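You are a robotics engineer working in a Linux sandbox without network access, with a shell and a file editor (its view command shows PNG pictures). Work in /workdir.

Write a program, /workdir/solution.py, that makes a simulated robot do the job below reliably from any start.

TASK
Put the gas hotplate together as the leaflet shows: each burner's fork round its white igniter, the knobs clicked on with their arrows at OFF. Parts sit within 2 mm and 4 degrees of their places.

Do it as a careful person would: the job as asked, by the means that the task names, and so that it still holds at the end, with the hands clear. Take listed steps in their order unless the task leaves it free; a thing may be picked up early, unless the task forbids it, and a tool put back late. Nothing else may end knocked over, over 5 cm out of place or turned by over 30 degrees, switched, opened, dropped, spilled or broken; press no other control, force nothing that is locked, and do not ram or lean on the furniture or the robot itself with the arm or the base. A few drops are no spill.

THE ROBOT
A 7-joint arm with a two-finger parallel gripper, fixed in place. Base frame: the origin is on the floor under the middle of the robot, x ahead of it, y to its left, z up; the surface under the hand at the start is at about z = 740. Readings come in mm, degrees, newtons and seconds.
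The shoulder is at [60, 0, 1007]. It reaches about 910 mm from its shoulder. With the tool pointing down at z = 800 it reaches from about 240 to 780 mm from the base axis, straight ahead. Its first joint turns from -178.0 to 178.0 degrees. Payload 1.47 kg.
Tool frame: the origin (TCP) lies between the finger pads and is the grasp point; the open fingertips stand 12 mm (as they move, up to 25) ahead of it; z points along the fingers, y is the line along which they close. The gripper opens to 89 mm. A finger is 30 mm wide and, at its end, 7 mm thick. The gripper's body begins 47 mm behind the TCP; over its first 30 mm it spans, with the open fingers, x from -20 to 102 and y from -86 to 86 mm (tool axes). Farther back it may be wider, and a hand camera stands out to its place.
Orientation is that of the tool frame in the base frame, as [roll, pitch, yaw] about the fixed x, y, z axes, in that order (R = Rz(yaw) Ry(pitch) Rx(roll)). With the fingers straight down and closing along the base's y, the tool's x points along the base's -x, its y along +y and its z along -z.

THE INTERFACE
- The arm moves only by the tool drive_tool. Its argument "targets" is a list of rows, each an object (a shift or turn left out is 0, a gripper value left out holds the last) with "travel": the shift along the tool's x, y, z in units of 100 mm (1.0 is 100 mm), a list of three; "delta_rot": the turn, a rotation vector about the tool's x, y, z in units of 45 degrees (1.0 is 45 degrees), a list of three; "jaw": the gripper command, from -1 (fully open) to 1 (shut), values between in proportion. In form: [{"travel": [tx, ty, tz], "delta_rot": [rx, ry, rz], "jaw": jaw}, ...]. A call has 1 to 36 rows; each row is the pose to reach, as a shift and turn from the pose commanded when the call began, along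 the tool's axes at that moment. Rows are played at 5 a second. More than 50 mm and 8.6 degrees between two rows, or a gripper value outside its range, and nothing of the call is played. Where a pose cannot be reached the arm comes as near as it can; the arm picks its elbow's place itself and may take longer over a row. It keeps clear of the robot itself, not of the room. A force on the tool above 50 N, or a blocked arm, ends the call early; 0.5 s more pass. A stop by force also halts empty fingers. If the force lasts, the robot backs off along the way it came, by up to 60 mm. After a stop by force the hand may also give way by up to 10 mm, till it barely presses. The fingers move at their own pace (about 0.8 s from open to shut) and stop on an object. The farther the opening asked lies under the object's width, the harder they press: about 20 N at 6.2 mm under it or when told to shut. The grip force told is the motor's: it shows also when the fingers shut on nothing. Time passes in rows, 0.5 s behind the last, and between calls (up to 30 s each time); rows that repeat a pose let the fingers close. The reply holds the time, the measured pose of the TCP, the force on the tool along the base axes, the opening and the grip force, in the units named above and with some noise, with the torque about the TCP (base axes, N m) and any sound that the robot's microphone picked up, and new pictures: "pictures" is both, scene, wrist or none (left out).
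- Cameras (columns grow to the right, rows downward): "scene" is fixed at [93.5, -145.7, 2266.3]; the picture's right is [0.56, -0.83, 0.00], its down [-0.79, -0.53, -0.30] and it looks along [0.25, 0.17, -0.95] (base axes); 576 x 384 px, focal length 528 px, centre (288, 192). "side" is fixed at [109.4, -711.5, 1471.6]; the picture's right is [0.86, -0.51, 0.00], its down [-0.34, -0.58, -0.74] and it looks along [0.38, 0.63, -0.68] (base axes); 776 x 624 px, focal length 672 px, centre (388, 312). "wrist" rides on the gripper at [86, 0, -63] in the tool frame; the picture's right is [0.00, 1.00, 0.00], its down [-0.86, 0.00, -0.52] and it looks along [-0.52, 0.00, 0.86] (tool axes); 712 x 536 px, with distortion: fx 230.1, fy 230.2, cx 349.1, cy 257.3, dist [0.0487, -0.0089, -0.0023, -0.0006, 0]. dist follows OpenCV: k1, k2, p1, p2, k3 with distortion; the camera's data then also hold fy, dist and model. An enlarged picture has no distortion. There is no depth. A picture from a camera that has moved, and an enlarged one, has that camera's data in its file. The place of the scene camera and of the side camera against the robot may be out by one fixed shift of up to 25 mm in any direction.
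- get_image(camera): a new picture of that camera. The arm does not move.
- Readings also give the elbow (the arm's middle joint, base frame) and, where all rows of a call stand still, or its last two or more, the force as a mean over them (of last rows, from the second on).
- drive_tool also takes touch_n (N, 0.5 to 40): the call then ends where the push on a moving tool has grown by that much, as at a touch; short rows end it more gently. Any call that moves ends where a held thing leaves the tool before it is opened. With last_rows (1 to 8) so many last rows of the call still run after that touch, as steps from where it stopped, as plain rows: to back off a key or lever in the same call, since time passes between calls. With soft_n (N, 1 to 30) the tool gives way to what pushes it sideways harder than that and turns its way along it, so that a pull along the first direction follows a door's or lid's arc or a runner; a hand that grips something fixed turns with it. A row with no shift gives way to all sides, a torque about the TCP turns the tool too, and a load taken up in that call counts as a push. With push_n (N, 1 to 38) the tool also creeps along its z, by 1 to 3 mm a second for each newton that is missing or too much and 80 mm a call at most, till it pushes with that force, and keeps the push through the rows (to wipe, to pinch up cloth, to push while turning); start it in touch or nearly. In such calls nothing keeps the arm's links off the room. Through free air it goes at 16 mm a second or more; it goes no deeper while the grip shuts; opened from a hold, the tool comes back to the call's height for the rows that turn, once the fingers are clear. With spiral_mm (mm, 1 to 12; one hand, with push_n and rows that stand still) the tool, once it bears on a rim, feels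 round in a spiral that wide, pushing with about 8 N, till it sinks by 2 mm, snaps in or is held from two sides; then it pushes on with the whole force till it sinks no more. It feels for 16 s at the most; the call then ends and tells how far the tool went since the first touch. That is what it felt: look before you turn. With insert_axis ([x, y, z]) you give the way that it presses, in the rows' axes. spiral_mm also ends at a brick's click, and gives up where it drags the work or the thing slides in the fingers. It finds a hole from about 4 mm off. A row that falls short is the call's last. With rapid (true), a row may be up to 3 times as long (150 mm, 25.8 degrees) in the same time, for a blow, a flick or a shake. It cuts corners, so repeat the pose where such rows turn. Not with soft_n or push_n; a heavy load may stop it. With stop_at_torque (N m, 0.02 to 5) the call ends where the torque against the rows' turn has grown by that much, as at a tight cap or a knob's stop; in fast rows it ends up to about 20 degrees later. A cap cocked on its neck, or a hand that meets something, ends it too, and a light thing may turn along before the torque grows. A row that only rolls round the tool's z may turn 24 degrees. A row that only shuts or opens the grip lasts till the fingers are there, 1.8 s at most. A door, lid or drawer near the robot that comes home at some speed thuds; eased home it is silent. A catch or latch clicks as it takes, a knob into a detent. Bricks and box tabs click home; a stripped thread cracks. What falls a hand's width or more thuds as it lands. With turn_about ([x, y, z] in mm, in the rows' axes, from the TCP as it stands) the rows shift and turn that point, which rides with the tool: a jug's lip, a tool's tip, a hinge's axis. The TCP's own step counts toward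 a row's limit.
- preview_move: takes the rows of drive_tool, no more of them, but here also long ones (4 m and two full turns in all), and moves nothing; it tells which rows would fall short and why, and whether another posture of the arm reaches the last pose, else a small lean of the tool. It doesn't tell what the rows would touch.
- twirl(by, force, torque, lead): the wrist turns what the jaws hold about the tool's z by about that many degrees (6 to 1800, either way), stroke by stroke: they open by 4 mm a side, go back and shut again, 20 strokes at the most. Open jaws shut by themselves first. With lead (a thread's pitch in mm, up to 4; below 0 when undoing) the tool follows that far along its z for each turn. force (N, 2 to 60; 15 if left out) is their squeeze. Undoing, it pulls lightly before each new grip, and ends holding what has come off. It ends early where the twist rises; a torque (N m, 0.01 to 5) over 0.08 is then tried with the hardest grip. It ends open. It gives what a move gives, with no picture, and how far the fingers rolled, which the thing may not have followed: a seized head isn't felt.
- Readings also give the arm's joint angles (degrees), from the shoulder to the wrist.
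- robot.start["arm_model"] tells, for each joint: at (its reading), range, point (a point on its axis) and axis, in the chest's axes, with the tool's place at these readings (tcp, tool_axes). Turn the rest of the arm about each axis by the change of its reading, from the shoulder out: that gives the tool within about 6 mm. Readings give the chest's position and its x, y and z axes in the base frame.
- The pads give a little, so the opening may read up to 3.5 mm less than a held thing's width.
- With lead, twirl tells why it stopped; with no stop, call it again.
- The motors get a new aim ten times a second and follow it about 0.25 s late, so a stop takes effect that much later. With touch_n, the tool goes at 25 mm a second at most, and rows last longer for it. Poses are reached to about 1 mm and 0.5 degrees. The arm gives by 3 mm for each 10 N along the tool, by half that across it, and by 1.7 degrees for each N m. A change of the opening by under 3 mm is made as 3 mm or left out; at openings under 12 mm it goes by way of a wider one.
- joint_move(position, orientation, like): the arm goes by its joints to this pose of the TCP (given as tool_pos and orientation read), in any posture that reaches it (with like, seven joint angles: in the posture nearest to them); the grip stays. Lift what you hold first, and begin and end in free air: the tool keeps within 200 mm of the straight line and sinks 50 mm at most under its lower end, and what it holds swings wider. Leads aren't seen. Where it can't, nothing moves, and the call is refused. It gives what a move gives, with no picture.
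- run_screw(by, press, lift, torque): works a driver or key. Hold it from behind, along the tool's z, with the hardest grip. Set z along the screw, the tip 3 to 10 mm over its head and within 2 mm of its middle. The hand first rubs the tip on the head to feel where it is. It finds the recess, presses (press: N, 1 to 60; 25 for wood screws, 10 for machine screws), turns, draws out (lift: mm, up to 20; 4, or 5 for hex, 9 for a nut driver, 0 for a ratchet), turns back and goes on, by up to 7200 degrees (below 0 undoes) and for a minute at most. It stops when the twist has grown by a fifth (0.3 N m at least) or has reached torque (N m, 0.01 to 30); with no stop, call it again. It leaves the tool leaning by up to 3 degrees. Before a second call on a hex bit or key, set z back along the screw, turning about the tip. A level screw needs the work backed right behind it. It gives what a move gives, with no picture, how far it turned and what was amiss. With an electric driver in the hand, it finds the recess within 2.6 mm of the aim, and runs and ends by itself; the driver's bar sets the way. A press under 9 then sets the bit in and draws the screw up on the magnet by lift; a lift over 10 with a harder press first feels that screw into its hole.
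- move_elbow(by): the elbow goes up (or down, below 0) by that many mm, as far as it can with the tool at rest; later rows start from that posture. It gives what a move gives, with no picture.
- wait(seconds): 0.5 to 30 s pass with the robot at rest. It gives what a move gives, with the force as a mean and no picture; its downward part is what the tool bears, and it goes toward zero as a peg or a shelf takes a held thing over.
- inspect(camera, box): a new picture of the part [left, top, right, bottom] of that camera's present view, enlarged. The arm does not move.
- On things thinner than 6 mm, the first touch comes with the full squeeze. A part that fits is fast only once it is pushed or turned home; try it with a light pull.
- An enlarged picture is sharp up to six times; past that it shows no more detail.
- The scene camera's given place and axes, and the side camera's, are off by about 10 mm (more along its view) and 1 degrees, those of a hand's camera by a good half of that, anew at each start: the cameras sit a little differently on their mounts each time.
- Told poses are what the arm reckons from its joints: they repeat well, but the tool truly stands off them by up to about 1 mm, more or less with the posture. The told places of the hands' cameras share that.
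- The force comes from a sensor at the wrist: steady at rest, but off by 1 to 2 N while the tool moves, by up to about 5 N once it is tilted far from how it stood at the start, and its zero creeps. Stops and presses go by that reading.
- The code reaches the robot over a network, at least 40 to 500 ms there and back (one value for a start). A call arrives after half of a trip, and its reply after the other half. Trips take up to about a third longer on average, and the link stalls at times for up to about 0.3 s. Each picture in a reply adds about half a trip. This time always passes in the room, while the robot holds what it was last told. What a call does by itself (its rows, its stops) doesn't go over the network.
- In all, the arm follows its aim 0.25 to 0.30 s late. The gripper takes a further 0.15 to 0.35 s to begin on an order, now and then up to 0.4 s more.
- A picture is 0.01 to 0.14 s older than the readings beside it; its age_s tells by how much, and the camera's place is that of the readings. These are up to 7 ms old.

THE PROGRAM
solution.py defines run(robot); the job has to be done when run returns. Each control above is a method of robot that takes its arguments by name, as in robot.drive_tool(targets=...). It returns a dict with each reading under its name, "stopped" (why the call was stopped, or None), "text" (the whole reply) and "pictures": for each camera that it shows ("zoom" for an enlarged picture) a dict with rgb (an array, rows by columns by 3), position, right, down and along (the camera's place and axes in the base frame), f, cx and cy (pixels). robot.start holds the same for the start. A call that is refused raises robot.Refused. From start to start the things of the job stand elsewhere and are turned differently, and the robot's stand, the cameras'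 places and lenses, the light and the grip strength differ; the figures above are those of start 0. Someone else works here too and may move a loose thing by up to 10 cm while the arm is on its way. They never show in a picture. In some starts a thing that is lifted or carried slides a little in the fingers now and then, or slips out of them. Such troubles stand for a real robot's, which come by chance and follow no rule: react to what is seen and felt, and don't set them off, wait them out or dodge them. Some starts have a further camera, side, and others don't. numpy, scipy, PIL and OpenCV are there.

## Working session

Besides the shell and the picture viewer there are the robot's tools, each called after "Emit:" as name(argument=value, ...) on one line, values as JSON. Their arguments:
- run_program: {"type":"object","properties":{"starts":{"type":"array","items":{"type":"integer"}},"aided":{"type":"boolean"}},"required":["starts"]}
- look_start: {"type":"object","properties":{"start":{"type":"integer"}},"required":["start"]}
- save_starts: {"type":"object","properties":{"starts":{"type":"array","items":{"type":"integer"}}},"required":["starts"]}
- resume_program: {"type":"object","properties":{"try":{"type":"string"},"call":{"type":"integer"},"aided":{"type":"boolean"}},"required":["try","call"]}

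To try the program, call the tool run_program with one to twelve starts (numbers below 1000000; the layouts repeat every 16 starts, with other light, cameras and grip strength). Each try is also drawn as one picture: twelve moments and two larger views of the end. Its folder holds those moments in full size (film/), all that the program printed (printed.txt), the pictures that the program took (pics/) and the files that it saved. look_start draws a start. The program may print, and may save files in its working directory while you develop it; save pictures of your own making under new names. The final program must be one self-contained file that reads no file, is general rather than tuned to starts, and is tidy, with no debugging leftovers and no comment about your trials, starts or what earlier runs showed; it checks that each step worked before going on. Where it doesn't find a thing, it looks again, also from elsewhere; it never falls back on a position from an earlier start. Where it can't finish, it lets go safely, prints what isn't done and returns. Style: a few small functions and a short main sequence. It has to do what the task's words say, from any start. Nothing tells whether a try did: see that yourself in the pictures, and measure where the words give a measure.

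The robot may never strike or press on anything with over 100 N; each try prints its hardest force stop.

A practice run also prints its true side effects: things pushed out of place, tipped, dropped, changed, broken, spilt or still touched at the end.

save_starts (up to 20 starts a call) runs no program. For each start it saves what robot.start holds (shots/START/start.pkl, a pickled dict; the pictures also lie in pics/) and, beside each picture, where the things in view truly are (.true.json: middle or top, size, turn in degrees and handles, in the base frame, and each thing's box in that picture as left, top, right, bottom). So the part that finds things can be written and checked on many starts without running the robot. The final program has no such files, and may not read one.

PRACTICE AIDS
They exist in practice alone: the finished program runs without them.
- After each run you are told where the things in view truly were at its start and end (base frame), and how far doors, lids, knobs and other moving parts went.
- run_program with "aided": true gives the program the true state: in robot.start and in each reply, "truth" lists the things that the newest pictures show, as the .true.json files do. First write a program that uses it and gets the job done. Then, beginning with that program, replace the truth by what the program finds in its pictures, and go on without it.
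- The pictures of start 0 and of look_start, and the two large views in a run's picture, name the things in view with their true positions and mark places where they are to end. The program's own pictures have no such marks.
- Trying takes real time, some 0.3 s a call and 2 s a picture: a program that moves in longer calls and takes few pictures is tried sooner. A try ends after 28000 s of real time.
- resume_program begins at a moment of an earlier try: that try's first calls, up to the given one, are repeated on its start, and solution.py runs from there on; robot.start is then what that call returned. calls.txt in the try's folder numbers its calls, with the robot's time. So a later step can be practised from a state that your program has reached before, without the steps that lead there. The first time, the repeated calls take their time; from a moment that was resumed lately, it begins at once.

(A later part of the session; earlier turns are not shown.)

```bash
cd /workdir; sed -n 1,420p solution.py
```

```text
"""Puts the gas hotplate together, in the order of its leaflet.

The hand camera is calibrated on the hotplate. Each part is then found by its colour, measured by
fitting its known edges, picked up, measured again in the fingers, lowered on to its seat by touch
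and checked. Lengths are in mm, angles in degrees; poses are 4 x 4 matrices.
"""
from contextlib import suppress
from dataclasses import dataclass
from functools import cached_property

import cv2
import numpy as np
from numpy.linalg import inv, norm
from scipy.spatial.transform import Rotation

UP = np.array([0.0, 0.0, 1.0])


class Trouble(Exception):
    """A step did not work out."""


# ---------------------------------------------------------------- poses

def frame(*values):
    """The pose for a shift and a rotation vector: x, y, z, rx, ry, rz (0 where left out)."""
    return frames(np.r_[values, np.zeros(6 - len(values))])


def frames(values):
    """The same as frame, for an array of such rows."""
    poses = np.zeros(values.shape[:-1] + (4, 4))
    poses[..., :3, :3] = Rotation.from_rotvec(values[..., 3:], degrees=True).as_matrix()
    poses[..., :3, 3] = values[..., :3]
    poses[..., 3, 3] = 1
    return poses


def values_of(pose):
    """The inverse of frames."""
    turn = Rotation.from_matrix(pose[..., :3, :3]).as_rotvec(degrees=True)
    return np.concatenate([pose[..., :3, 3], turn], axis=-1)


def spin(angle):
    return frame(0, 0, 0, 0, 0, angle)


def raised(pose, by):
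    return frame(0, 0, by) @ pose


def apply(pose, points):
    return np.asarray(points, float) @ np.swapaxes(pose[..., :3, :3], -1, -2) + pose[..., None, :3, 3]


def wrap(angle, period=360):
    return (angle + period / 2) % period - period / 2


def heading(pose):
    """The turn about the vertical, read from the pose's y axis."""
    return np.degrees(np.arctan2(-pose[..., 0, 1], pose[..., 1, 1]))


def lean(pose):
    """The angle by which the pose's z axis is tipped from upright."""
    return np.degrees(np.arccos(np.clip(pose[..., 2, 2], -1, 1)))


def unit(vectors):
    return vectors / norm(vectors, axis=-1, keepdims=True)


# ---------------------------------------------------------------- the hotplate and its parts
# A shape is a list of edge samples. Each holds four corners of the solid's cross-section (the one
# that stands out most, as seen from the camera, makes the edge), the edge's direction, its shade
# (1 where the solid is brighter than what lies beside it, -1 where darker, 0 if unknown) and the
# side from which it is seen.

TOP, BOTH, BOTTOM = 1, 0, -1


def samples(points, along, section, side, shade):
    out = np.cross(along, UP)
    corners = [points + way * out + z * UP for way, z in (section * 4)[:4]]
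    return np.stack(corners + [along, np.tile((shade, side, 0), (len(along), 1))], axis=1)


def circle(section, side=BOTH, shade=0, hole=False, at=(0, 0)):
    """The outline of a turned solid, or of a hole in one; section lists (radius, height)."""
    count = int(np.clip(section[0][0] * 3.1, 31, 101))
    angle = np.arange(count) * 2 * np.pi / count
    way = -1 if hole else 1
    along = way * np.c_[-np.sin(angle), np.cos(angle), 0 * angle]
    return samples(np.r_[at, 0.0], along, [(way * r, z) for r, z in section], side, shade)


def line(start, end, section, side, shade, step):
    """A straight edge with the solid on its left; section lists (way to the right, height)."""
    start, end = np.r_[start, 0.0], np.r_[end, 0.0]
    count = max(2, int(norm(end - start) / step))
    points = start + np.outer((np.arange(count) + 0.5) / count, end - start)
    return samples(points, np.tile(unit(end - start), (count, 1)), section, side, shade)


def bar(start, end, half, low, high, shade, step):
    """Both long edges of a level bar."""
    section = [(half, low), (half, high)]
    return np.vstack([line(start, end, section, BOTH, shade, step), line(end, start, section, BOTH, shade, step)])


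def drip_ring(outer, inner):
    return np.vstack([circle([(outer, 0), (outer, 14)]), circle([(outer - 2, 14)], TOP, 1, hole=True),
                      circle([(inner + 1.2, 0), (inner, 7.5)], hole=True), circle([(inner + 2, 6.5)], TOP)])


def burner_body(flange, dot, top):
    root, end = -flange - 1, -flange - 12.1
    prongs = [bar((x, root), (x, root - 10.5), 2.5, 14, 17.8, 1, 1) for x in (-6.4, 6.4)]
    tips = [line((x - 2, end), (x + 2, end), [(0, 14), (0, 17.8)], BOTH, 1, 1) for x in (-6.4, 6.4)]
    upper = [circle([(dot, top)], TOP, -1), circle([(flange, 17.8)], TOP)]
    lower = [circle([(flange - 2, 14)], BOTTOM), circle([(14, 1), (14, 13)], BOTTOM),
             circle([(9.4, 0)], BOTTOM, hole=True)]
    return np.vstack([circle([(flange - 2, 14), (flange, 16), (flange, 17.8)])] + upper + lower + prongs + tips)


def flame_ring(outer, inner, top, bore):
    return np.vstack([circle([(outer, 0), (outer, top)]), circle([(bore, 0), (inner, top)], hole=True),
                      circle([(outer, top)], TOP), circle([(inner, top)], TOP, hole=True),
                      circle([(outer, 0)], BOTTOM), circle([(bore, 0)], BOTTOM, hole=True)])


def cap(outer, boss, inner=None):
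    edges = [circle([(outer, 6), (outer, 12), (outer - 2, 14)], BOTH, -1), circle([(outer - 2, 14)], TOP, 1),
             circle([(boss, 0)], BOTTOM), circle([(boss + 1, 0), (boss + 1, 6)], BOTTOM)]
    if inner:
        edges.append(circle([(inner, 0), (inner, 14)], hole=True))
    return np.vstack(edges)


def grate(half):
    edges = []
    for x, y in ((1, 0), (0, 1), (-1, 0), (0, -1)):
        out, side = np.array([x, y]), np.array([-y, x])
        edges.append(bar(half * out - (half - 6) * side, half * out + (half - 6) * side, 3.3, 25.3, 31.5, -1, 7))
        edges.append(bar(32 * out, (half - 5) * out, 3.4, 58.3, 66, -1, 5))
        edges.append(circle([(4, 0), (4, 12)], BOTTOM, -1, at=half * (out + side))[::4])
    return np.vstack(edges)


def knob():
    arrow = [(0, 14.3), (-4.5, 5.5), (-1.9, 5.5), (-1.9, -2.8), (1.9, -2.8), (1.9, 5.5), (4.5, 5.5)]
    edges = [line(a, b, [(0, 27.1)], TOP, 1, 1) for a, b in zip(arrow, arrow[1:] + arrow[:1])]
    edges += [bar((0, -15), (0, 15), 5.7, 15, 25.8, 0, 3), bar((-4, 0), (4, 0), 16.4, 15, 25.8, 0, 2)]
    return np.vstack(edges + [circle([(17.9, 0), (17.9, 12), (15.9, 14)]), circle([(3.5, 0)], BOTTOM, 1, hole=True)])


@dataclass(eq=False)
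class Part:
    """A part, in its own frame: the origin is the middle of its underside."""
    name: str
    shape: np.ndarray
    colour: str
    radii: tuple        # inner and outer radius of the face that shows this colour
    face: float         # that face's height
    hold: tuple         # where the fingertips go, as for frame; they close along y
    width: float        # the opening when it is held there
    waist: tuple        # a place (x, y, z) that can be gripped whichever way up it lies, and the opening there
    seat: tuple         # its place on the hotplate
    entry: float        # it may meet the hotplate from this far over its seat
    period: int = 0     # the least turn that leaves it the same; 0 for a round part
    gap: float = 0      # on its seat, the fingers can hold it only so much higher
    release: float = 7  # the fingers open by this much to let it go
    pose: np.ndarray = None
    lost: bool = False
    touched: bool = False
    clicked: bool = False
    done: bool = False
    steps: int = 0      # how often it has been looked for or handled
    shifts: int = 0     # how often it has been shifted on its seat

    @property
    def is_grate(self):
        return self.period == 90

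    @property
    def is_knob(self):
        return self.colour == "red"

    @property
    def has_front(self):
        """Whether it has a fork or an arrow that must point one way."""
        return self.period == 360

    @property
    def is_wide(self):
        return self.radii[1] > 60

    @property
    def may_have_toppled(self):
        """A wide part stays top up. So does one that the hand has left alone, as a rule."""
        return not self.is_wide and (self.touched or self.steps > 4)

    def depth(self, points):
        """How far points (x, y) lie inside the face that shows the part's colour."""
        inner, outer = self.radii
        radius = norm(points, np.inf if self.is_grate else 2, axis=-1)
        return np.minimum(outer - radius, radius - inner if inner else outer)

    @cached_property
    def face_points(self):
        grid = np.mgrid[-99.5:100:3, -99.5:100:3].reshape(2, -1).T
        return np.insert(grid[self.depth(grid) > 1], 2, self.face, axis=1)

    @cached_property
    def middle(self):
        return frame(0, 0, self.points[:, 2].max() / 2)

    @cached_property
    def points(self):
        """Points all over the part."""
        return np.unique(np.vstack([self.shape[:, :4].reshape(-1, 3), self.face_points]).round(), axis=0)


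# The hotplate's frame: the origin is on its top, under the large burner; y points away from the knobs.
DECK = 60
OUTLINE = [(-120, -194), (340, -194), (340, 116), (-120, 116)]
LARGE, SMALL = (0, 0), (235, 0)
PLATES = [(LARGE, 62), (SMALL, 40)]
IGNITERS = [(0, -57), (235, -35)]
STEMS = [(-50, -151), (50, -151), (235, -151)]
SOCKETS = [(x + i * half, j * half) for x, half in ((0, 97), (235, 78)) for i in (-1, 1) for j in (-1, 1)]
FITTING_TOPS = [(*at, top) for places, top in ((IGNITERS, 37), ([LARGE, SMALL] + STEMS, 18), (SOCKETS, 6))
                for at in places]
PLATE_EDGES = np.vstack([circle([(r - 0.2, 0), (r - 0.2, 3.8), (r - 1.4, 5)], shade=-1, at=at) for at, r in PLATES])
FITTING_EDGES = np.vstack([circle([(11, 0), (11, 6)], at=at) for at in SOCKETS]
                          + [circle([(8, 6)], at=at) for at in SOCKETS]
                          + [circle([(12, 0), (12, 3)], at=at) for at in STEMS])


def leaflet_parts():
    """The loose parts, in the order in which the leaflet puts them on."""
    return [
        Part("large drip ring", drip_ring(89, 62.4), "white", (63, 89), 9,
             (0, 87.4, 4), 3, (0, 74.8, 4, 28), (*LARGE, 0), 38),
        Part("small drip ring", drip_ring(67.3, 40.8), "white", (41, 67), 9,
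             (0, 65.4, 4), 3.5, (0, 52.6, 4, 29), (*SMALL, 0), 38),
        Part("large burner body", burner_body(50, 4.9, 31), "white", (0, 50), 18,
             (0, 0, 19.5), 18, (0, 0, 3, 27), (*LARGE, 5.5), 19, 360),
        Part("small burner body", burner_body(28, 12.5, 28.7), "white", (0, 28), 18,
             (0, 0, 19.5), 33, (0, 0, 3, 27), (*SMALL, 5.5), 19, 360),
        Part("inner flame crown", flame_ring(15.8, 10.6, 21, 10.4), "brass", (9.5, 16), 21,
             (0, 0, 6), 31, (0, 0, 10, 31), (*LARGE, 25.5), 12),
        Part("large flame ring", flame_ring(48.6, 37.3, 17, 39.5), "brass", (36.3, 48), 17,
             (0, 41.3, 3), 14, (0, 41.3, 7, 15), (*LARGE, 25.5), 22, gap=5),
        Part("small flame ring", flame_ring(26.9, 18.2, 17, 18), "brass", (17, 26.5), 17,
             (0, 0, 4), 53, (0, 0, 8, 53), (*SMALL, 25.5), 12),
        Part("inner burner disc", cap(18, 7.8), "black", (0, 18), 12,
             (0, 0, 4), 36, (0, 0, 8, 36), (*LARGE, 40.5), 7),
        Part("black ring cap", cap(50.8, 37, 35), "black", (35, 50), 12,
             (0, 41.2, 7.7), 19, (0, 41.2, 8, 20), (*LARGE, 36.5), 19, release=3.5),
        Part("small burner disc", cap(29, 15.2), "black", (0, 29), 12,
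             (0, 0, 4), 58, (0, 0, 8, 58), (*SMALL, 36.5), 7),
        Part("large grate", grate(97), "black", (94, 100), 29,
             (44, 0, 54, 0, -12), 7, (42, 0, 59, 7), (*LARGE, 0), 16, 90),
        Part("small grate", grate(78), "black", (75, 81), 29,
             (44, 0, 54), 7, (42, 0, 59, 7), (*SMALL, 0), 16, 90),
    ] + [Part("red gas knob", knob(), "red", (0, 18), 14,
              (0, 0, 14.5), 12, (0, 0, 7, 36), (*at, 3), 14, 360) for at in STEMS]


TILTS = np.array([0, 12, 20, 26, 32, 38, 44])


def grips(part, lifted=True):
    """The tool's poses on a part's hold: by turn about the part, by side of the camera, by tilt (camera up).

    A grate that is only to slide is taken farther out, which is easier to reach."""
    hold = (part.radii[0] - 16, 0, 54) if part.is_grate and not lifted else part.hold
    turns = [90] if part.is_knob else range(0, 360, 90 if part.is_grate else 10)
    deeper = np.minimum(TILTS / 4, hold[2] - 3) * (hold[1] > 0)
    tilted = [frame(-max(15 - tilt / 2, 5), 0, depth, 0, tilt) @ frame(15, 0, -tip_depth(part.width))
              for tilt, depth in zip(TILTS, deeper)]
    return np.array([[spin(turn) @ frame(*hold) @ spin(side) @ frame(0, 0, 0, 180) @ tilted for side in (180, 0)]
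                     for turn in turns])


def waist_grips(part, aside, bite):
    """The tool's poses on a part's waist, from every side; the fingertips go so far aside of it and beyond it."""
    *place, width = part.waist
    tool = frame(aside, 0, bite - tip_depth(width))
    pitched = np.array([frame(0, 0, 0, 0, pitch) @ tool for pitch in range(0, 360, 10)])
    return np.vstack([spin(turn) @ frame(*place, 0, 0, side) @ pitched
                      for turn in range(0, 360, 90 if part.is_grate else 15) for side in (180, 0)])


# ---------------------------------------------------------------- the arm

SHOULDER = np.array([60.0, 0.0, 1007.0])
WIDEST = 89


def tip_depth(width):
    """How far the fingertips stand ahead of the TCP: they swing on links of 55 mm."""
    return np.sqrt(55 ** 2 - (width / 2 - 8.9) ** 2) - 29.5


def hand_boxes(width):
    """The fingers and the gripper's body as boxes (least corner, greatest corner) in the tool frame."""
    gap, tip = width / 2, tip_depth(width)
    finger = np.array([[(-15, gap, tip - 39), (15, gap + 7, tip)],
                       [(-8, gap, tip - 39), (8, gap + 13, tip - 11)],
                       [(-17, gap, tip - 55), (17, gap + 28, tip - 36)],
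                       [(-17, gap, -95), (17, min(gap + 65, 86), tip - 55)]])
    return np.vstack([finger, np.sort(finger * (1, -1, 1), axis=1), [[(-20, -50, -170), (20, 50, -47)]]])


def hand_points(width):
    """Points all over the hand, with its camera and the wrist."""
    mounts = [[(68, -20, -95), (108, 20, -42)], [(-60, -17, -130), (-20, 17, -75)], [(-48, -48, -290), (48, 48, -130)]]
    grids = [np.meshgrid(*map(np.linspace, low, high, np.minimum((high - low) // 10 + 2, 5).astype(int)))
             for low, high in np.vstack([hand_boxes(width), mounts])]
    return np.vstack([np.reshape(grid, (3, -1)).T for grid in grids])


def bearing(pose):
    """The direction from the shoulder to a pose."""
    return np.degrees(np.arctan2(pose[..., 1, 3], pose[..., 0, 3] - SHOULDER[0]))


def wrist_roll(tool):
    """0 where the camera is on the hand's far side. The last joint cannot pass 180."""
    return wrap(heading(tool) + 180 - bearing(tool))


def hand_pose(point, roll=0, tilt=0):
    """The tool pointing down at a point, at this wrist roll, then tilted with its camera up."""
    at = frame(*point)
    return at @ spin(bearing(at) + roll) @ frame(0, 0, 0, 180) @ frame(0, 0, 0, 0, tilt)


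def between(start, goal, step):
    """Poses from the start to a goal that is turned little against it."""
    change = values_of(inv(start) @ goal)
    count = int(max(norm(change[:3]) / step, norm(change[3:]) / 7.5)) + 1
    return list(start @ frames(np.outer(np.arange(1, count + 1) / count, change)))


def wrist_of(tool):
    """Where the middle of the wrist is, counted from the shoulder."""
    along = tool[..., :3, 2]
    flange = tool[..., :3, 3] - 247 * along - SHOULDER
    return flange - 76 * unit(flange - along * np.sum(flange * along, axis=-1, keepdims=True))


def strain(tool):
    """What tool poses cost the arm: near full stretch, at the end of the roll, or with a straight wrist."""
    wrist, roll = wrist_of(tool), abs(wrist_roll(tool))
    reach = norm(wrist, axis=-1)
    droop = np.arccos(np.clip((reach ** 2 + 352 ** 2 - 298 ** 2) / (2 * 352 * reach), -1, 1))[..., None]
    forearm = unit(wrist) * np.cos(droop) - unit(UP - unit(wrist) * unit(wrist)[..., 2:]) * np.sin(droop)
    bend = np.degrees(np.arccos(np.clip(np.sum(forearm * tool[..., :3, 2], axis=-1), -1, 1)))
    far, too_far, near, rolled, straight, flat = np.maximum(
        [reach - 600, reach - 635, 200 - reach, roll - 125, 30 - bend, 135 - lean(tool) - 0.42 * roll], 0)
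    return 0.5 * far + 20 * too_far + near + 0.05 * rolled ** 2 + 2 * straight + 5 * flat


class Arm:
    """Drives the tool through poses given in the base frame."""

    def __init__(self, robot):
        self.robot, self.heard = robot, ""
        self.note(robot.start)
        self.aim = self.pose

    def command(self, control, **arguments):
        try:
            self.note(control(**arguments))
        except self.robot.Refused as refusal:
            raise Trouble(f"the robot refused a move: {refusal}") from refusal

    def note(self, reply):
        self.reply = reply
        self.heard += reply.get("heard", "")
        self.width = reply["width"]
        self.pose = frame(*reply["tool_pos"])
        self.pose[:3, :3] = Rotation.from_euler("xyz", reply["orientation"], degrees=True).as_matrix()

    def play(self, poses, opening=None, **options):
        """One call, one row a pose. Tells whether it ran to its end."""
        steps = values_of(inv(self.aim) @ np.array(poses))
        rows = [{"travel": (step[:3] / 100).tolist(), "delta_rot": (step[3:] / 45).tolist()} for step in steps]
        if opening is not None:
            rows = [dict(row, jaw=float(np.clip(1 - 2 * opening / WIDEST, -1, 1))) for row in rows]
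        self.command(self.robot.drive_tool, targets=rows, **options)
        complete = not self.reply["stopped"] and not any(key.startswith("out of reach") for key in self.reply)
        self.aim = poses[-1] @ frames(values_of(inv(poses[-1]) @ self.pose) / 4) if complete else self.pose
        return complete

    def path(self, goal, step):
        """Poses on the straight line to the goal, turning the way that the last joint allows."""
        start, joint = self.aim, self.reply["joint angles"][6]
        roll = wrap(wrist_roll(start) + joint) - joint
        turn = wrist_roll(goal) - roll + wrap(bearing(goal) - bearing(start))
        if abs(wrap(turn)) < 15:
            turn = wrap(turn)
        rest = values_of(inv(start) @ spin(-turn) @ goal)[3:]
        shift = goal[:3, 3] - start[:3, 3]
        count = int(max(norm(shift) / step, (abs(turn) + norm(rest)) / 7.5)) + 1
        poses = []
        for share in np.arange(1, count + 1) / count:
            poses.append(spin(share * turn) @ start @ frame(0, 0, 0, *share * rest))
            poses[-1][:3, 3] = start[:3, 3] + share * shift
        return poses

    def follow(self, poses, opening=None, **options):
        return all(self.play(poses[k:k + 36], opening, **options) for k in range(0, len(poses), 36))

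    def go(self, goal, opening=None, step=40, **options):
```

View /workdir/runs/036_start1003/film.png

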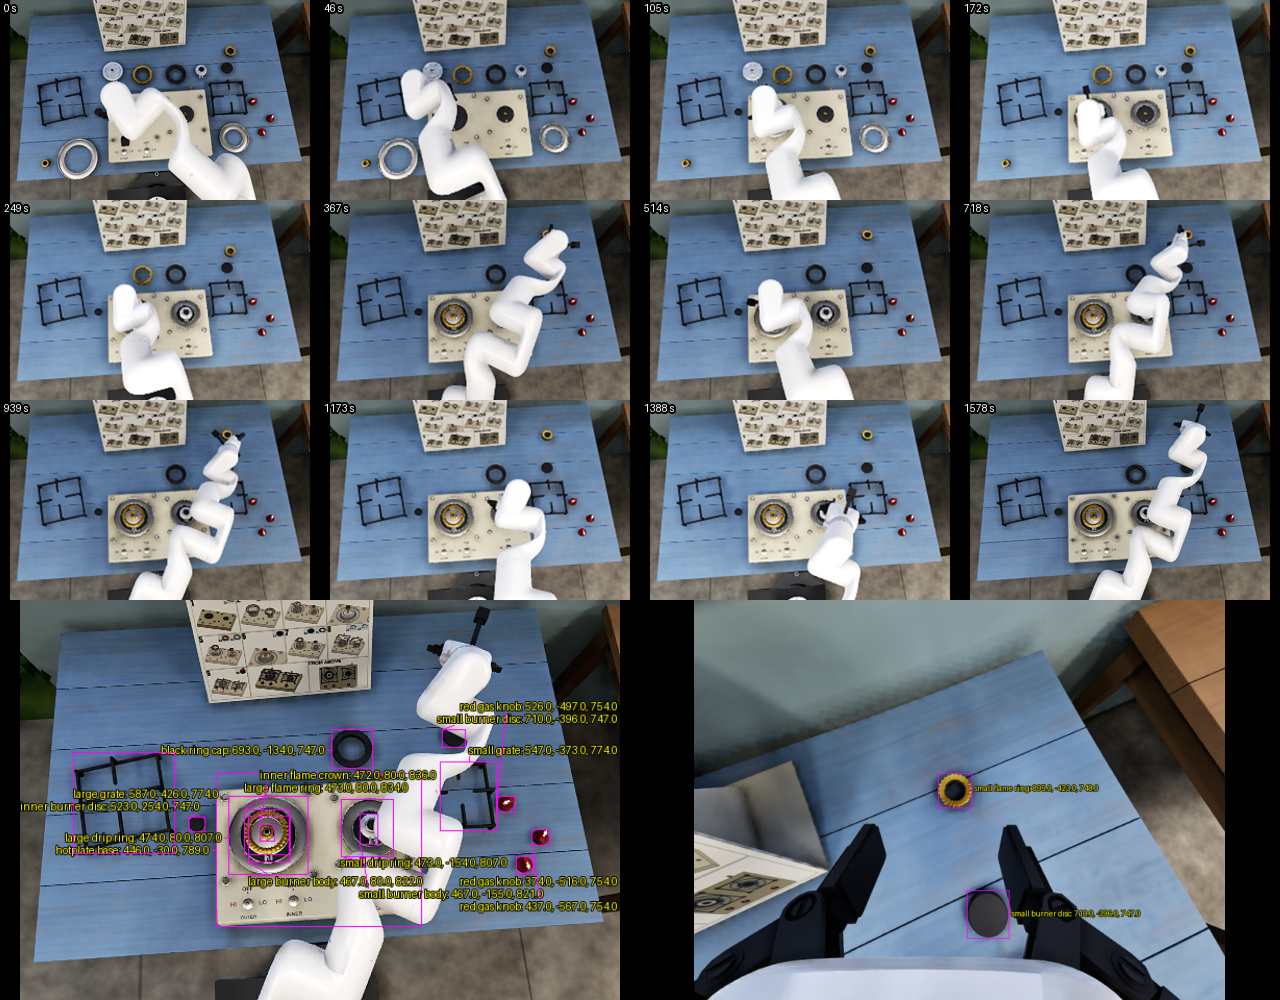

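View /workdir/runs/036_start1009/film.png

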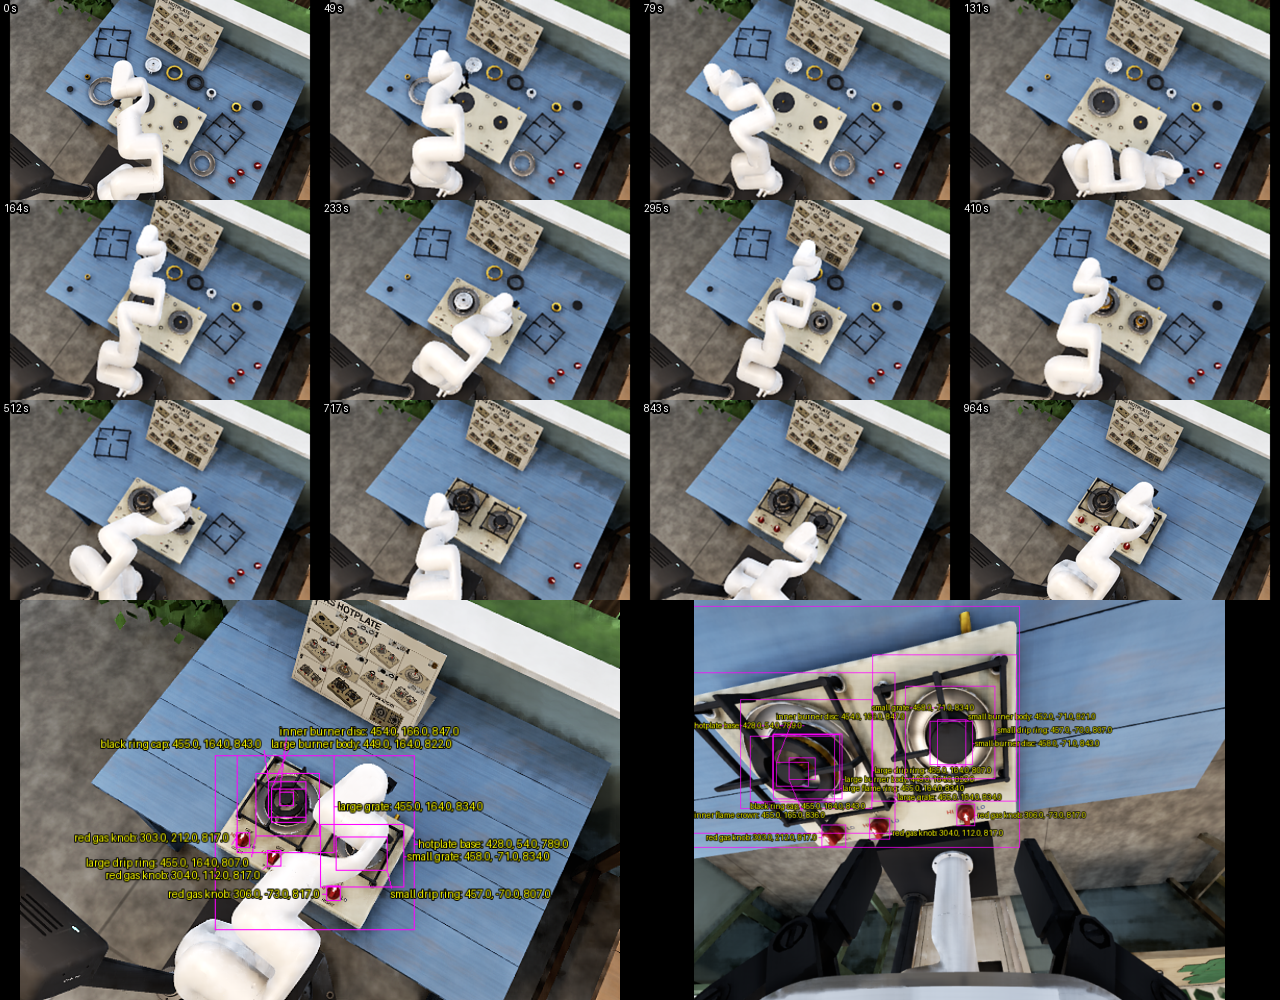

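```bash
cd /workdir; for d in runs/036_*; do echo "--- $d: $(wc -l < $d/calls.txt) calls; $(tail -1 $d/calls.txt | cut -c1-80)"; cat $d/printed.txt | sort | uniq -c | cut -c1-200; done; ls runs/036_start1009/film
```

```text
--- runs/036_start1001: 604 calls; 604 1121.8 s drive_tool
      1 The hotplate is put together.
      1 Trying again: the fingers did not close on the small burner body
--- runs/036_start1002: 573 calls; 573 840.5 s drive_tool
      1 The hotplate is put together.
      1 Trying again: the arm did not get to its goal: stopped in row 5: the held thing left the tool; the commanded pose is now the measured one
--- runs/036_start1003: 860 calls; 860 1577.3 s drive_tool
      1 Stopped: the small flame ring could not be put on. Not in place: small flame ring, inner burner disc, black ring cap, small burner disc, large grate, small grate, red gas knob, red gas knob, r
     12 Trying again: the arm did not get to its goal: out of reach
      1 Trying again: the small flame ring is not where it should be
--- runs/036_start1004: 705 calls; 705 1134.6 s drive_tool
      1 The hotplate is put together.
      1 Trying again: the arm did not get to its goal: stopped in row 6: the held thing left the tool; the commanded pose is now the measured one
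      1 Trying again: the fingers did not close on the large drip ring
--- runs/036_start1005: 816 calls; 816 1129.2 s drive_tool
      1 The hotplate is put together.
      1 Trying again: the fingers did not close on the large flame ring
--- runs/036_start1006: 617 calls; 617 1261.7 s drive_tool
      1 The hotplate is put together.
      1 Trying again: the arm did not get to its goal: stopped in row 5: the held thing left the tool; the commanded pose is now the measured one
      1 Trying again: the arm did not get to its goal: stopped in row 7: the held thing left the tool; the commanded pose is now the measured one
      1 Trying again: the fingers did not close on the inner flame crown
--- runs/036_start1007: 461 calls; 461 716.9 s drive_tool
      1 The hotplate is put together.
--- runs/036_start1008: 642 calls; 642 939.1 s drive_tool
      1 The hotplate is put together.
      1 Trying again: the fingers did not close on the inner burner disc
--- runs/036_start1009: 454 calls; 454 963.4 s drive_tool
      1 The hotplate is put together.
--- runs/036_start1010: 628 calls; 628 1177.3 s drive_tool
      1 The hotplate is put together.
      1 Trying again: the arm did not get to its goal: stopped in row 12: the held thing left the tool; the commanded pose is now the measured one
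      1 Trying again: the arm did not get to its goal: stopped in row 5: the held thing left the tool; the commanded pose is now the measured one
      1 Trying again: the fingers did not close on the large drip ring
--- runs/036_start1011: 745 calls; 745 1030.0 s drive_tool
      1 The hotplate is put together.
      1 Trying again: the arm did not get to its goal: stopped in row 21: the held thing left the tool; the commanded pose is now the measured one
      1 Trying again: the arm did not get to its goal: stopped in row 5: the held thing left the tool; the commanded pose is now the measured one
--- runs/036_start1012: 521 calls; 521 854.1 s drive_tool
      1 The hotplate is put together.
00_0s.png
01_49s.png
02_79s.png
03_131s.png
04_164s.png
05_233s.png
06_295s.png
07_410s.png
08_512s.png
09_717s.png
10_843s.png
11_964s.png
```

```bash
cd /workdir; sed -n 420,900p solution.py
```

```text
    def go(self, goal, opening=None, step=40, **options):
        return self.follow(between(self.aim, goal, step), opening, **options)

    def insist(self, complete):
        if not complete:
            raise Trouble(f"the arm did not get to its goal: {self.reply['stopped'] or 'out of reach'}")

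    def touches(self, goal, **options):
        """Feels its way towards a goal. Tells whether it met something first."""
        complete = self.go(goal, **options)
        self.insist(complete or "asked" in (self.reply["stopped"] or ""))
        return not complete

    def is_twisted(self):
        """Whether the arm has drifted from its plain posture: elbow up, wrist bent down."""
        _, _, upper_arm, _, forearm, wrist, _ = self.reply["joint angles"]
        return max(abs(upper_arm), abs(forearm)) > 50 or wrist < 10

    def untwist(self, goal):
        orientation = Rotation.from_matrix(goal[:3, :3]).as_euler("xyz", degrees=True)
        self.command(self.robot.joint_move, position=goal[:3, 3].tolist(), orientation=orientation.tolist(),
                     like=[float(bearing(goal)), -20, 0, 115, 0, 85, 0])
        self.aim = self.pose

    def raise_elbow(self):
        with suppress(Trouble):
            self.command(self.robot.move_elbow, by=150)

    def set_fingers(self, opening):
        self.play([self.aim] * 3, opening)


# ---------------------------------------------------------------- measuring with the hand camera

class View:
    """An enlarged (and so undistorted) picture, with the pose of the hand that took it."""

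    def __init__(self, picture, eye):
        self.rgb = picture["rgb"].astype(np.float32)
        self.focal, self.centre = picture["f"], np.array([picture["cx"], picture["cy"]])
        self.eye, self.width = eye, eye.arm.width
        self.tool = told_pose(picture) @ inv(eye.told_mount)
        self.tool[:3, 3] = eye.arm.pose[:3, 3]
        bluish = self.rgb[(self.rgb[..., 2] > 1.2 * self.rgb[..., 0]) & (self.rgb[..., 2] > 60)]
        if len(bluish) > self.rgb[..., 0].size / 10:
            eye.table_colour = np.median(bluish, axis=0)
        self.table_colour = eye.table_colour

    @property
    def camera(self):
        return self.tool @ self.eye.mount

    def pixels(self, points):
        local = (points - self.camera[:3, 3]) @ self.camera[:3, :3]
        return self.centre + self.focal * local[..., :2] / np.maximum(local[..., 2:], 1)

    def sample(self, image, points, border=cv2.BORDER_CONSTANT):
        """What an image that is laid over the picture holds at a table of points."""
        return cv2.remap(image, self.pixels(points).astype(np.float32), None, cv2.INTER_LINEAR, borderMode=border)

    def colours(self, points, blur=0.8):
        """The colours at a table of points; blur is in pixels."""
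        return self.sample(cv2.GaussianBlur(self.rgb, (0, 0), blur), points, cv2.BORDER_REPLICATE)

    def unhidden(self):
        """An image that is 1 where the picture is not covered by the hand."""
        size = np.array(self.rgb.shape[1::-1])
        pixels = np.dstack(np.meshgrid(*[(np.arange(80) + 0.5) * length / 80 for length in size]))
        rays = np.insert((pixels - self.centre) / self.focal, 2, 1, axis=-1)
        return cv2.resize(np.float32(self.shows(apply(self.camera, 300 * rays))), size)

    def covered(self, points):
        """An image that is 1 where a cloud of points, some 3 mm apart, covers the picture."""
        image = np.zeros(self.rgb.shape[:2], np.float32)
        radii = 2.5 * self.focal / norm(points - self.camera[:3, 3], axis=1)
        for column, row, radius in np.c_[np.clip(self.pixels(points), -999, 9999), radii].round().astype(int).tolist():
            cv2.circle(image, (column, row), radius, 1, -1)
        return image

    def shows(self, points):
        """Which points lie in the picture and not behind the hand."""
        pixels = self.pixels(points)
        free = np.all((pixels > 4) & (pixels < np.array(self.rgb.shape[1::-1]) - 5), axis=-1)
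        lens = self.eye.mount[:3, 3]
        rays = (points - self.tool[:3, 3]) @ self.tool[:3, :3] - lens + 1e-9
        for low, high in hand_boxes(self.width):
            near, far = (low - 1.5 - lens) / rays, (high + 1.5 - lens) / rays
            enter, leave = np.minimum(near, far).max(axis=-1), np.maximum(near, far).min(axis=-1)
            free &= (enter > leave) | (enter > 1)
        return free

    def edges(self, shape, poses):
        """Where a shape's edges lie as seen from here, the directions across them, and which face the camera."""
        lens = apply(inv(poses), [self.camera[:3, 3]])
        above = np.where(lens[..., 2] > shape[:, 0, 2], 1, -1)
        across = unit(np.cross(shape[:, 0] - lens, shape[:, 4])) * above[..., None]
        outermost = np.einsum("nkd,...nd->...nk", shape[:, :4], across).argmax(axis=-1)
        return (apply(poses, shape[np.arange(len(shape)), outermost]), across @ np.swapaxes(poses[..., :3, :3], -1, -2),
                above * shape[:, 5, 1] >= 0)

    def contrast(self, points, across, shade, scale):
        """How strong an edge is at each of a table of points, between samples about scale mm to its sides."""
        pixel = norm(points.mean(axis=(0, 1)) - self.camera[:3, 3]) / self.focal
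        half = max(scale, 1.3 * pixel)
        beside = np.hstack([points - half * across, points + half * across])
        inner, outer = np.split(self.colours(beside, 0.6 * half / pixel), 2, axis=1)
        step = (inner - outer) * (0.8 + 80 / (15 + np.maximum(inner, outer).max(axis=-1, keepdims=True)))
        return norm(step, axis=-1) * (shade * step.sum(axis=-1) >= 0)


def told_pose(picture):
    pose = frame(*picture["position"])
    pose[:3, :3] = Rotation.from_matrix(np.c_[picture["right"], picture["down"], picture["along"]]).as_matrix()
    return pose


class Eye:
    """The hand camera. Its mount is its pose in the tool frame."""

    def __init__(self, robot, arm):
        self.robot, self.arm = robot, arm
        picture = robot.start["pictures"]["wrist"]
        fx, fy = picture["f"], picture.get("fy", picture["f"])
        self.lens = np.array([[fx, 0, picture["cx"]], [0, fy, picture["cy"]], [0, 0, 1]])
        self.distortion = np.array(picture.get("dist", np.zeros(5)), float)
        self.size = np.array(picture["rgb"].shape[1::-1])
        self.mount = self.told_mount = inv(arm.pose) @ told_pose(picture)
        self.table_colour = np.array([90.0, 115.0, 150.0])

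    def look(self, points=None):
        """A picture that takes in these points, or the whole view."""
        middle = half = self.size / 2
        if points is not None:
            local = apply(inv(self.arm.pose @ self.mount), points)
            rays = np.clip(local / np.maximum(local[:, 2:], 1), -1.7, 1.7)
            pixels = cv2.projectPoints(rays, np.zeros(3), np.zeros(3), self.lens, self.distortion)[0][:, 0]
            low, high = np.clip(pixels.min(axis=0), 0, self.size), np.clip(pixels.max(axis=0), 0, self.size)
            half = half * np.clip(np.max((high - low) / self.size) * 1.1, 1 / 7, 1)
            middle = np.clip((low + high) / 2, half, self.size - half)
        box = np.r_[middle - half, middle + half].round().astype(int).tolist()
        return View(self.robot.inspect(camera="wrist", box=box)["pictures"]["zoom"], self)


def extent(shape, pose, margin):
    """Points round a shape, to frame a picture of it."""
    points = shape[:, :4].reshape(-1, 3)[::3]
    ways = margin * np.array([(1, 0, 0), (-1, 0, 0), (0, 1, 0), (0, -1, 0)])
    return apply(pose, np.vstack([points + way for way in ways]))


def edge_score(shape, views, poses, scale):
    """For each pose, how well the shape's edges fall on edges of the pictures."""
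    total = 0
    for view in views:
        points, _, facing = view.edges(shape, poses[0])
        seen = facing & view.shows(points)
        if seen.any():
            strength = view.contrast(*view.edges(shape[seen], poses)[:2], shape[seen, 5, 0], scale)
            total = total + np.sum(strength / (strength + 40), axis=1)
    return total + np.zeros(len(poses))


def search(shape, views, pose, spread, pivot):
    """The best pose within about a spread of this one, by random guesses that close in."""
    random = np.random.default_rng(0)
    shape = shape[random.permutation(len(shape))[:220]]
    levers = norm(shape[:, 0] - pivot[:3, 3], axis=1).mean() * np.pi / 180
    reach = np.max(spread * [1, 1, 1, levers, levers, levers])
    moves, size = np.zeros((1, 6)), reach
    while True:
        moves = moves[np.arange(500) % len(moves)]
        moves[20:] += random.normal(size=(480, 6)) * np.minimum(spread, size / np.r_[1, 1, 1, levers, levers, levers])
        poses = pose @ pivot @ frames(moves) @ inv(pivot)
        score = edge_score(shape, views, poses, max(size / 3, 0.3)) - 0.5 * np.sum((moves / spread) ** 2, axis=1)
        moves = moves[np.argsort(-score)[:20]]
        if size < 0.5:
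            return pose @ pivot @ frames(moves[0]) @ inv(pivot)
        size *= 0.55


def edge_offsets(shape, view, pose, reach):
    """For each edge sample in view: its place, the direction across it, the way to the picture's edge, a weight."""
    points, across, facing = view.edges(shape, pose)
    seen = facing & view.shows(points)
    points, across, ways = points[seen], across[seen], np.linspace(-reach, reach, 31)
    if not seen.any():
        return points, across, np.zeros(0), np.zeros(0)
    probes = points[:, None] + ways[:, None] * across[:, None]
    strength = view.contrast(probes, across[:, None], shape[seen, 5, :1], reach / 8)
    left, mid, right = strength[:, :-2], strength[:, 1:-1], strength[:, 2:]
    peaks = mid * (mid >= left) * (mid > right)
    rows, best = np.arange(len(points)), np.argmax(peaks * np.exp(-(ways[1:-1] / reach) ** 2), axis=1)
    left, mid, right, peak = (a[rows, best] for a in (left, mid, right, peaks))
    fraction = np.clip(0.5 * (right - left) / np.maximum(2 * mid - left - right, 1e-6), -1, 1)
    return points, across, ways[best + 1] + fraction * (ways[1] - ways[0]), peak ** 2 / (peak ** 2 + 15 ** 2)


def all_edge_offsets(shape, views, pose, reach):
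    """The same as edge_offsets, over several pictures."""
    return map(np.concatenate, zip(*[edge_offsets(shape, view, pose, reach) for view in views]))


def motion_rows(points, across, pose):
    """How far edges move across themselves for small shifts and turns about a pose."""
    across = across @ pose[:3, :3]
    return np.hstack([across, np.radians(np.cross(apply(inv(pose), points), across))])


def robust_step(rows, offsets, weights, scale, spread, so_far):
    """The change that best closes the offsets, ignoring stray ones; the total change is expected within spread."""
    step = np.zeros(len(spread))
    for _ in range(6):
        weight = weights / (1 + ((offsets - rows @ step) / scale) ** 2) / 0.6 ** 2
        step = np.linalg.solve((rows.T * weight) @ rows + np.diag(spread ** -2.0),
                               (rows.T * weight) @ offsets - so_far / spread ** 2)
    return step


def fit(shape, views, pose, spread, pivot=np.eye(4)):
    """A shape's pose, and the share of its edges that the pictures confirm.

    spread tells how far off the given pose may be: three shifts and three turns, in the pivot's frame."""
    spread = np.maximum(spread, 1e-3)
    found = search(shape, views, pose, spread, pivot)
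    for reach in (1.5, 1.0, 0.8, 0.8):
        points, across, offsets, weights = all_edge_offsets(shape, views, found, reach)
        rows = motion_rows(points, across, found @ pivot)
        step = robust_step(rows, offsets, weights, reach / 4, spread, values_of(inv(pose @ pivot) @ found @ pivot))
        found = found @ pivot @ frames(step) @ inv(pivot)
    confirmed = np.sum(weights * (abs(offsets - rows @ step) < 0.4))
    return found, confirmed / max(len(weights), len(shape) / 4)


def calibrate(eye, views, base):
    """Fits the camera's mount and the hotplate's pose together to views of its two plates."""
    spread, start = np.array([50, 50, 20, 0.05, 0.05, 20, 8, 8, 8, 1.5, 1.5, 1.5]), base
    for reach in (14, 10, 6, 4, 2.5, 1.5, 1.2):
        rows, offsets, weights = [], [], []
        for view in views:
            points, across, offset, weight = edge_offsets(PLATE_EDGES, view, base, reach)
            rows.append(np.hstack([motion_rows(points, across, base), -motion_rows(points, across, view.camera)]))
            offsets.append(offset)
            weights.append(weight)
        rows, offsets, weights = map(np.concatenate, (rows, offsets, weights))
        so_far = np.r_[values_of(inv(start) @ base), values_of(inv(eye.told_mount) @ eye.mount)]
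        step = robust_step(rows, offsets, weights, reach / 2.5, spread, so_far)
        base, eye.mount = base @ frames(step[:6]), eye.mount @ frames(step[6:])
    return base, np.mean(weights * (abs(offsets - rows @ step) < 0.8))


# ---------------------------------------------------------------- finding things on the table
# A map is an array over the table, with a row for each y and a column for each x.

CELL = 2
LEAFLET_SLOPE = 2.5
CORNER = np.array([100, -860])
MAP = CORNER + CELL * np.dstack(np.meshgrid(np.arange(510), np.arange(860))).astype(float)


def cells(points):
    """The maps' column and row under each point."""
    return np.clip(np.rint((points[..., :2] - CORNER) / CELL), 0, np.array(MAP.shape[1::-1]) - 1).astype(np.int32)


def ramp(values, zero, one):
    return np.clip((values - zero) / (one - zero), 0, 1)


def tints(colours):
    """How much colours, given as shares of the table's, look like the table and like each kind of part."""
    red, green, blue = np.moveaxis(colours, -1, 0)
    warmth, yellowness = (red - blue) / (red + blue + 0.1), (green - blue) / (green + blue + 0.1)
    neutral, redness = ramp(warmth, 0.45, 0.33), ramp((red - 2 * green + blue) / (red + green + 0.1), 0.13, 0.25)
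    return {"table": ramp(warmth, 0.1, 0.06) * ramp(green, 0.3, 0.5),
            "white": ramp(warmth + 0.15 * (green - 1), 0.05, 0.11) * ramp(green, 0.45, 0.65) * neutral,
            "cream": ramp(warmth, 0.1, 0.16) * ramp(green, 1, 1.25) * neutral,
            "black": ramp(green + 0.27 * ramp(warmth, 0.12, 0.02), 0.65, 0.4) * neutral,
            "brass": ramp(yellowness, 0.18, 0.27) * (1 - redness) * ramp(green, 0.25, 0.45),
            "red": redness}


def tint_maps(views, height):
    """Maps of the tints at this height, with the uneven light taken out; 0 where no picture reaches."""
    points = np.dstack([MAP, np.full(MAP.shape[:2], height)])
    total, weights, coarse = 1e-6, 1e-6, points[2::5, 2::5]
    for view in views:
        weight = view.shows(coarse) * unit(coarse - view.camera[:3, 3])[..., 2] ** 6
        weight = cv2.resize(cv2.erode(weight, np.ones((3, 3))), MAP.shape[1::-1])[..., None]
        total, weights = total + weight * view.colours(points, 0.5) / view.table_colour, weights + weight
    colours = np.float32(total / weights)
    bare = np.float32((colours[..., :1] < 1.25 * colours[..., 2:]) & (abs(colours[..., 1:2] - 1.05) < 0.35))
    table = (cv2.blur(colours * bare, (70, 70)) + 0.02) / (cv2.blur(bare, (70, 70))[..., None] + 0.02)
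    return {name: tint * (weights[..., 0] > 1e-4) for name, tint in tints(colours / table).items()}


def match(inside, outside, depth, size, period):
    """The place and turn at which an outline best has one map inside it and the other round it, and its score.

    depth tells for points (x, y) how far inside the outline they lie."""
    steps = np.arange(-(size // CELL) - 8, size // CELL + 9) * CELL
    grid = np.dstack([*np.meshgrid(steps, steps), np.zeros((len(steps),) * 2)])
    best = -1, None
    for turn in range(0, period or 1, 4):
        inward = depth((grid @ spin(turn)[:3, :3])[..., :2])
        score = 1
        for layer, zone in ((inside, inward > 0), (outside, (inward < -4) & (inward > -12))):
            score = score * cv2.filter2D(np.float32(layer), -1, np.float32(zone / zone.sum()))
        _, peak, _, (column, row) = cv2.minMaxLoc(score)
        if peak > best[0]:
            best = peak, frame(*MAP[row, column], 0, 0, 0, turn)
    return best


def deck_depth(points):
    """How far points lie inside the hotplate's bare top."""
    low, high = np.array(OUTLINE[0]), np.array(OUTLINE[2])
    rim = np.minimum(points - low, high - points).min(axis=-1)
    return np.min([rim] + [norm(points - at, axis=-1) - radius for at, radius in PLATES], axis=0)


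def find_hotplate(views, height):
    cream = tint_maps(views, height)["cream"]
    score, pose = match(cream, 1 - cream, deck_depth, 400, 360)
    if score < 0.5:
        raise Trouble("the hotplate is not to be seen")
    return raised(pose, height)


def find_part(part, views, floor, free):
    """Where a part lies on a surface, looked for where the map free is set. None if it is not there."""
    looks = tint_maps(views, floor + part.face)
    inside = np.maximum(looks[part.colour], 0.35 * (1 - looks["table"])) * free
    outside = (1 - looks[part.colour] + looks["table"]) / 2
    score, pose = match(inside, outside, part.depth, int(part.radii[1] * 1.5), part.period % 360)
    return raised(pose, floor) if score > 0.4 else None


def table_and_leaflet(views, base):
    """A map of the table's top round the hotplate, and one of how high the leaflet stands over it."""
    blue = tint_maps(views, base[2, 3] - DECK)["table"] > 0.5
    blue = cv2.morphologyEx(np.uint8(blue), cv2.MORPH_OPEN, np.ones((15, 15)))
    top = cv2.fillConvexPoly(np.zeros_like(blue), cv2.convexHull(cv2.findNonZero(blue)), 1)
    cv2.fillConvexPoly(top, cells(apply(base, np.c_[OUTLINE, np.zeros(4)])), 0)
    paper = cv2.morphologyEx(top & ~blue, cv2.MORPH_OPEN, np.ones((110, 15)))
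    paper[MAP[..., 0] < base[0, 3] + 200] = 0
    behind = np.maximum.accumulate(cv2.dilate(paper, np.ones((15, 9))), axis=1)
    return top & ~behind, np.minimum(np.cumsum(behind, axis=1) * CELL * LEAFLET_SLOPE, 400)


# ---------------------------------------------------------------- moving about

TABLE = 740
CLEARANCE = 16
SAG = 0.13      # a load may droop by this share of its distance from the fingers


def depth_in(heights, points):
    """How deep points lie under a map of heights."""
    column, row = np.moveaxis(cells(points), -1, 0)
    return heights[row, column] - points[..., 2]


class Job:
    """What is known of the hotplate, its parts and the table, and what the hand holds."""

    def __init__(self, robot):
        self.arm = Arm(robot)
        self.eye = Eye(robot, self.arm)
        self.parts = leaflet_parts()
        self.base = None        # the hotplate's pose
        self.floor = TABLE
        self.table = self.leaflet = np.zeros(MAP.shape[:2])
        self.load = None        # the part in the fingers
        self.held = None        # its pose in the tool frame
        self.random = np.random.default_rng(0)

    def seat(self, part):
        return self.base @ frame(*part.seat)

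    def nearest_seat(self, part):
        """The part's seat, turned as nearly like the part as its shape allows."""
        turn = heading(inv(self.seat(part)) @ part.pose)
        return self.seat(part) @ spin(turn - wrap(turn, part.period) if part.period else turn)

    def is_within(self, part, shift, turn):
        """Whether a part lies level on its seat, within this shift and turn."""
        error = values_of(inv(self.nearest_seat(part)) @ part.pose)
        return norm(error[:2]) < shift and abs(error[2]) < 2.5 and norm(error[3:5]) < 3 and abs(error[5]) < turn

    def is_at_seat(self, part, pose):
        return norm((pose - self.seat(part))[:3, 3]) < 10

    def on_table(self, points):
        column, row = np.moveaxis(cells(points), -1, 0)
        return self.table[row, column].all()

    def hotplate_cells(self):
        return cells(apply(self.base, np.c_[OUTLINE, np.zeros(4)]))

    def heights(self, margin, leave_out=()):
        """A map of how high things stand within a margin of each place."""
        if self.base is None:
            return np.full(MAP.shape[:2], TABLE + DECK + 100.0)
        heights = np.full(MAP.shape[:2], self.floor, np.float32)
        cv2.fillConvexPoly(heights, self.hotplate_cells(), self.floor + DECK)
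        parts = [part for part in self.parts if part.pose is not None and part not in leave_out]
        points = np.vstack([apply(self.base, FITTING_TOPS)] + [apply(part.pose, part.points) for part in parts])
        np.maximum.at(heights, tuple(cells(points).T[::-1]), points[:, 2])
        round_patch = cv2.getStructuringElement(cv2.MORPH_ELLIPSE, (2 * (margin // CELL) + 1,) * 2)
        return np.maximum(cv2.dilate(heights, round_patch), self.floor + self.leaflet)


def swing_room(job):
    """How much higher than other loads the load is kept over the hotplate: a grate may yet swing down."""
    return max(60 - 1.3 * lean(job.arm.pose @ job.held), 0) if job.load.is_grate else 0


def travel(job, goal, opening=None):
    """Takes the hand, with what it holds, up, over everything on the way and within reach, and down to the goal."""
    arm = job.arm
    points, heights = hand_points(max(arm.width, opening or 0)), job.heights(24, [job.load])
    if job.load:
        load = apply(job.held, job.load.points)
        points = np.vstack([points, load + SAG * norm(load[:, :2], axis=1, keepdims=True) * UP])
        heights += swing_room(job) * (heights - job.leaflet > job.floor + DECK - 1)
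    path = np.array([arm.aim] + arm.path(goal, 28))
    apart = abs(np.subtract.outer(np.arange(len(path)), np.arange(len(path))))
    wrists = wrist_of(raised(path, 50))
    inward = np.max(1.2 * (norm(wrists, axis=1) - 625) - 12 * apart, axis=1).clip(0, 12 * apart[[0, -1]].min(axis=0))
    path[:, :2, 3] -= inward[:, None] * unit(wrists[:, :2])
    needs = np.maximum(depth_in(heights, apply(path, points)).max(axis=1) + CLEARANCE, 0)
    lifts = np.max(needs - 25 * np.maximum(apart - 1, 0), axis=1)
    path = [raised(pose, lift) for pose, lift in zip(path, lifts)]
    arm.insist(arm.follow(between(arm.aim, path[0], 25) + path + between(path[-1], goal, 25) + [goal] * 2, opening))


def untwist(job):
    """Goes up into free air, and there back to the arm's plain posture."""
    angle = np.radians(bearing(job.arm.aim))
    rest = SHOULDER + (420 * np.cos(angle), 420 * np.sin(angle), 60)
    travel(job, frame(*rest - job.arm.aim[:3, 3]) @ job.arm.aim)
    job.arm.untwist(hand_pose(rest))


# ---------------------------------------------------------------- looking

SURE = 1.1      # one picture is proof enough that a part is seated, if it shows it this near its seat


def look_over_table(job, offset):
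    side = np.sign(bearing(job.arm.pose)) or 1
    views = []
    for angle in np.radians(np.array([50, 25, 0, -25, -50]) * side + offset):
        travel(job, hand_pose(SHOULDER + (420 * np.cos(angle), 420 * np.sin(angle), 55), 0, 35), WIDEST)
        views.append(job.eye.look())
    return views


def look_at(job, spot, points, distance, rolls):
    """Pictures of some points from above a spot, one for each roll of the hand, which waits there for the next."""
    tilts, farther = np.reshape(np.meshgrid(TILTS, (0, 60, 120, 200)), (2, -1))
    poses = np.array([[hand_pose(spot, 0, tilt) @ spin(roll) @ frame(-25, 0, -distance - more) for roll in rolls]
                      for tilt, more in zip(tilts, farther)])
    for pose in poses[np.argmin(strain(poses).max(axis=1) + 0.5 * tilts + farther)]:
        travel(job, pose, WIDEST)
        yield job.eye.look(points)


def square(spot, reach):
    return spot + reach * np.array([(x, y, 0) for x in (-1, 1) for y in (-1, 1)])


def look_round(job, spot, reach, distance):
    """Pictures from three sides of all that lies within reach of a spot."""
    rolls = [-65, 0, 65] if wrist_roll(job.arm.aim) < 0 else [65, 0, -65]
    return list(look_at(job, spot, square(spot, reach), distance, rolls))


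def measure_hotplate(job, views):
    """Finds the hotplate and calibrates the hand camera on it."""
    base, views = find_hotplate(views, TABLE + DECK), []
```

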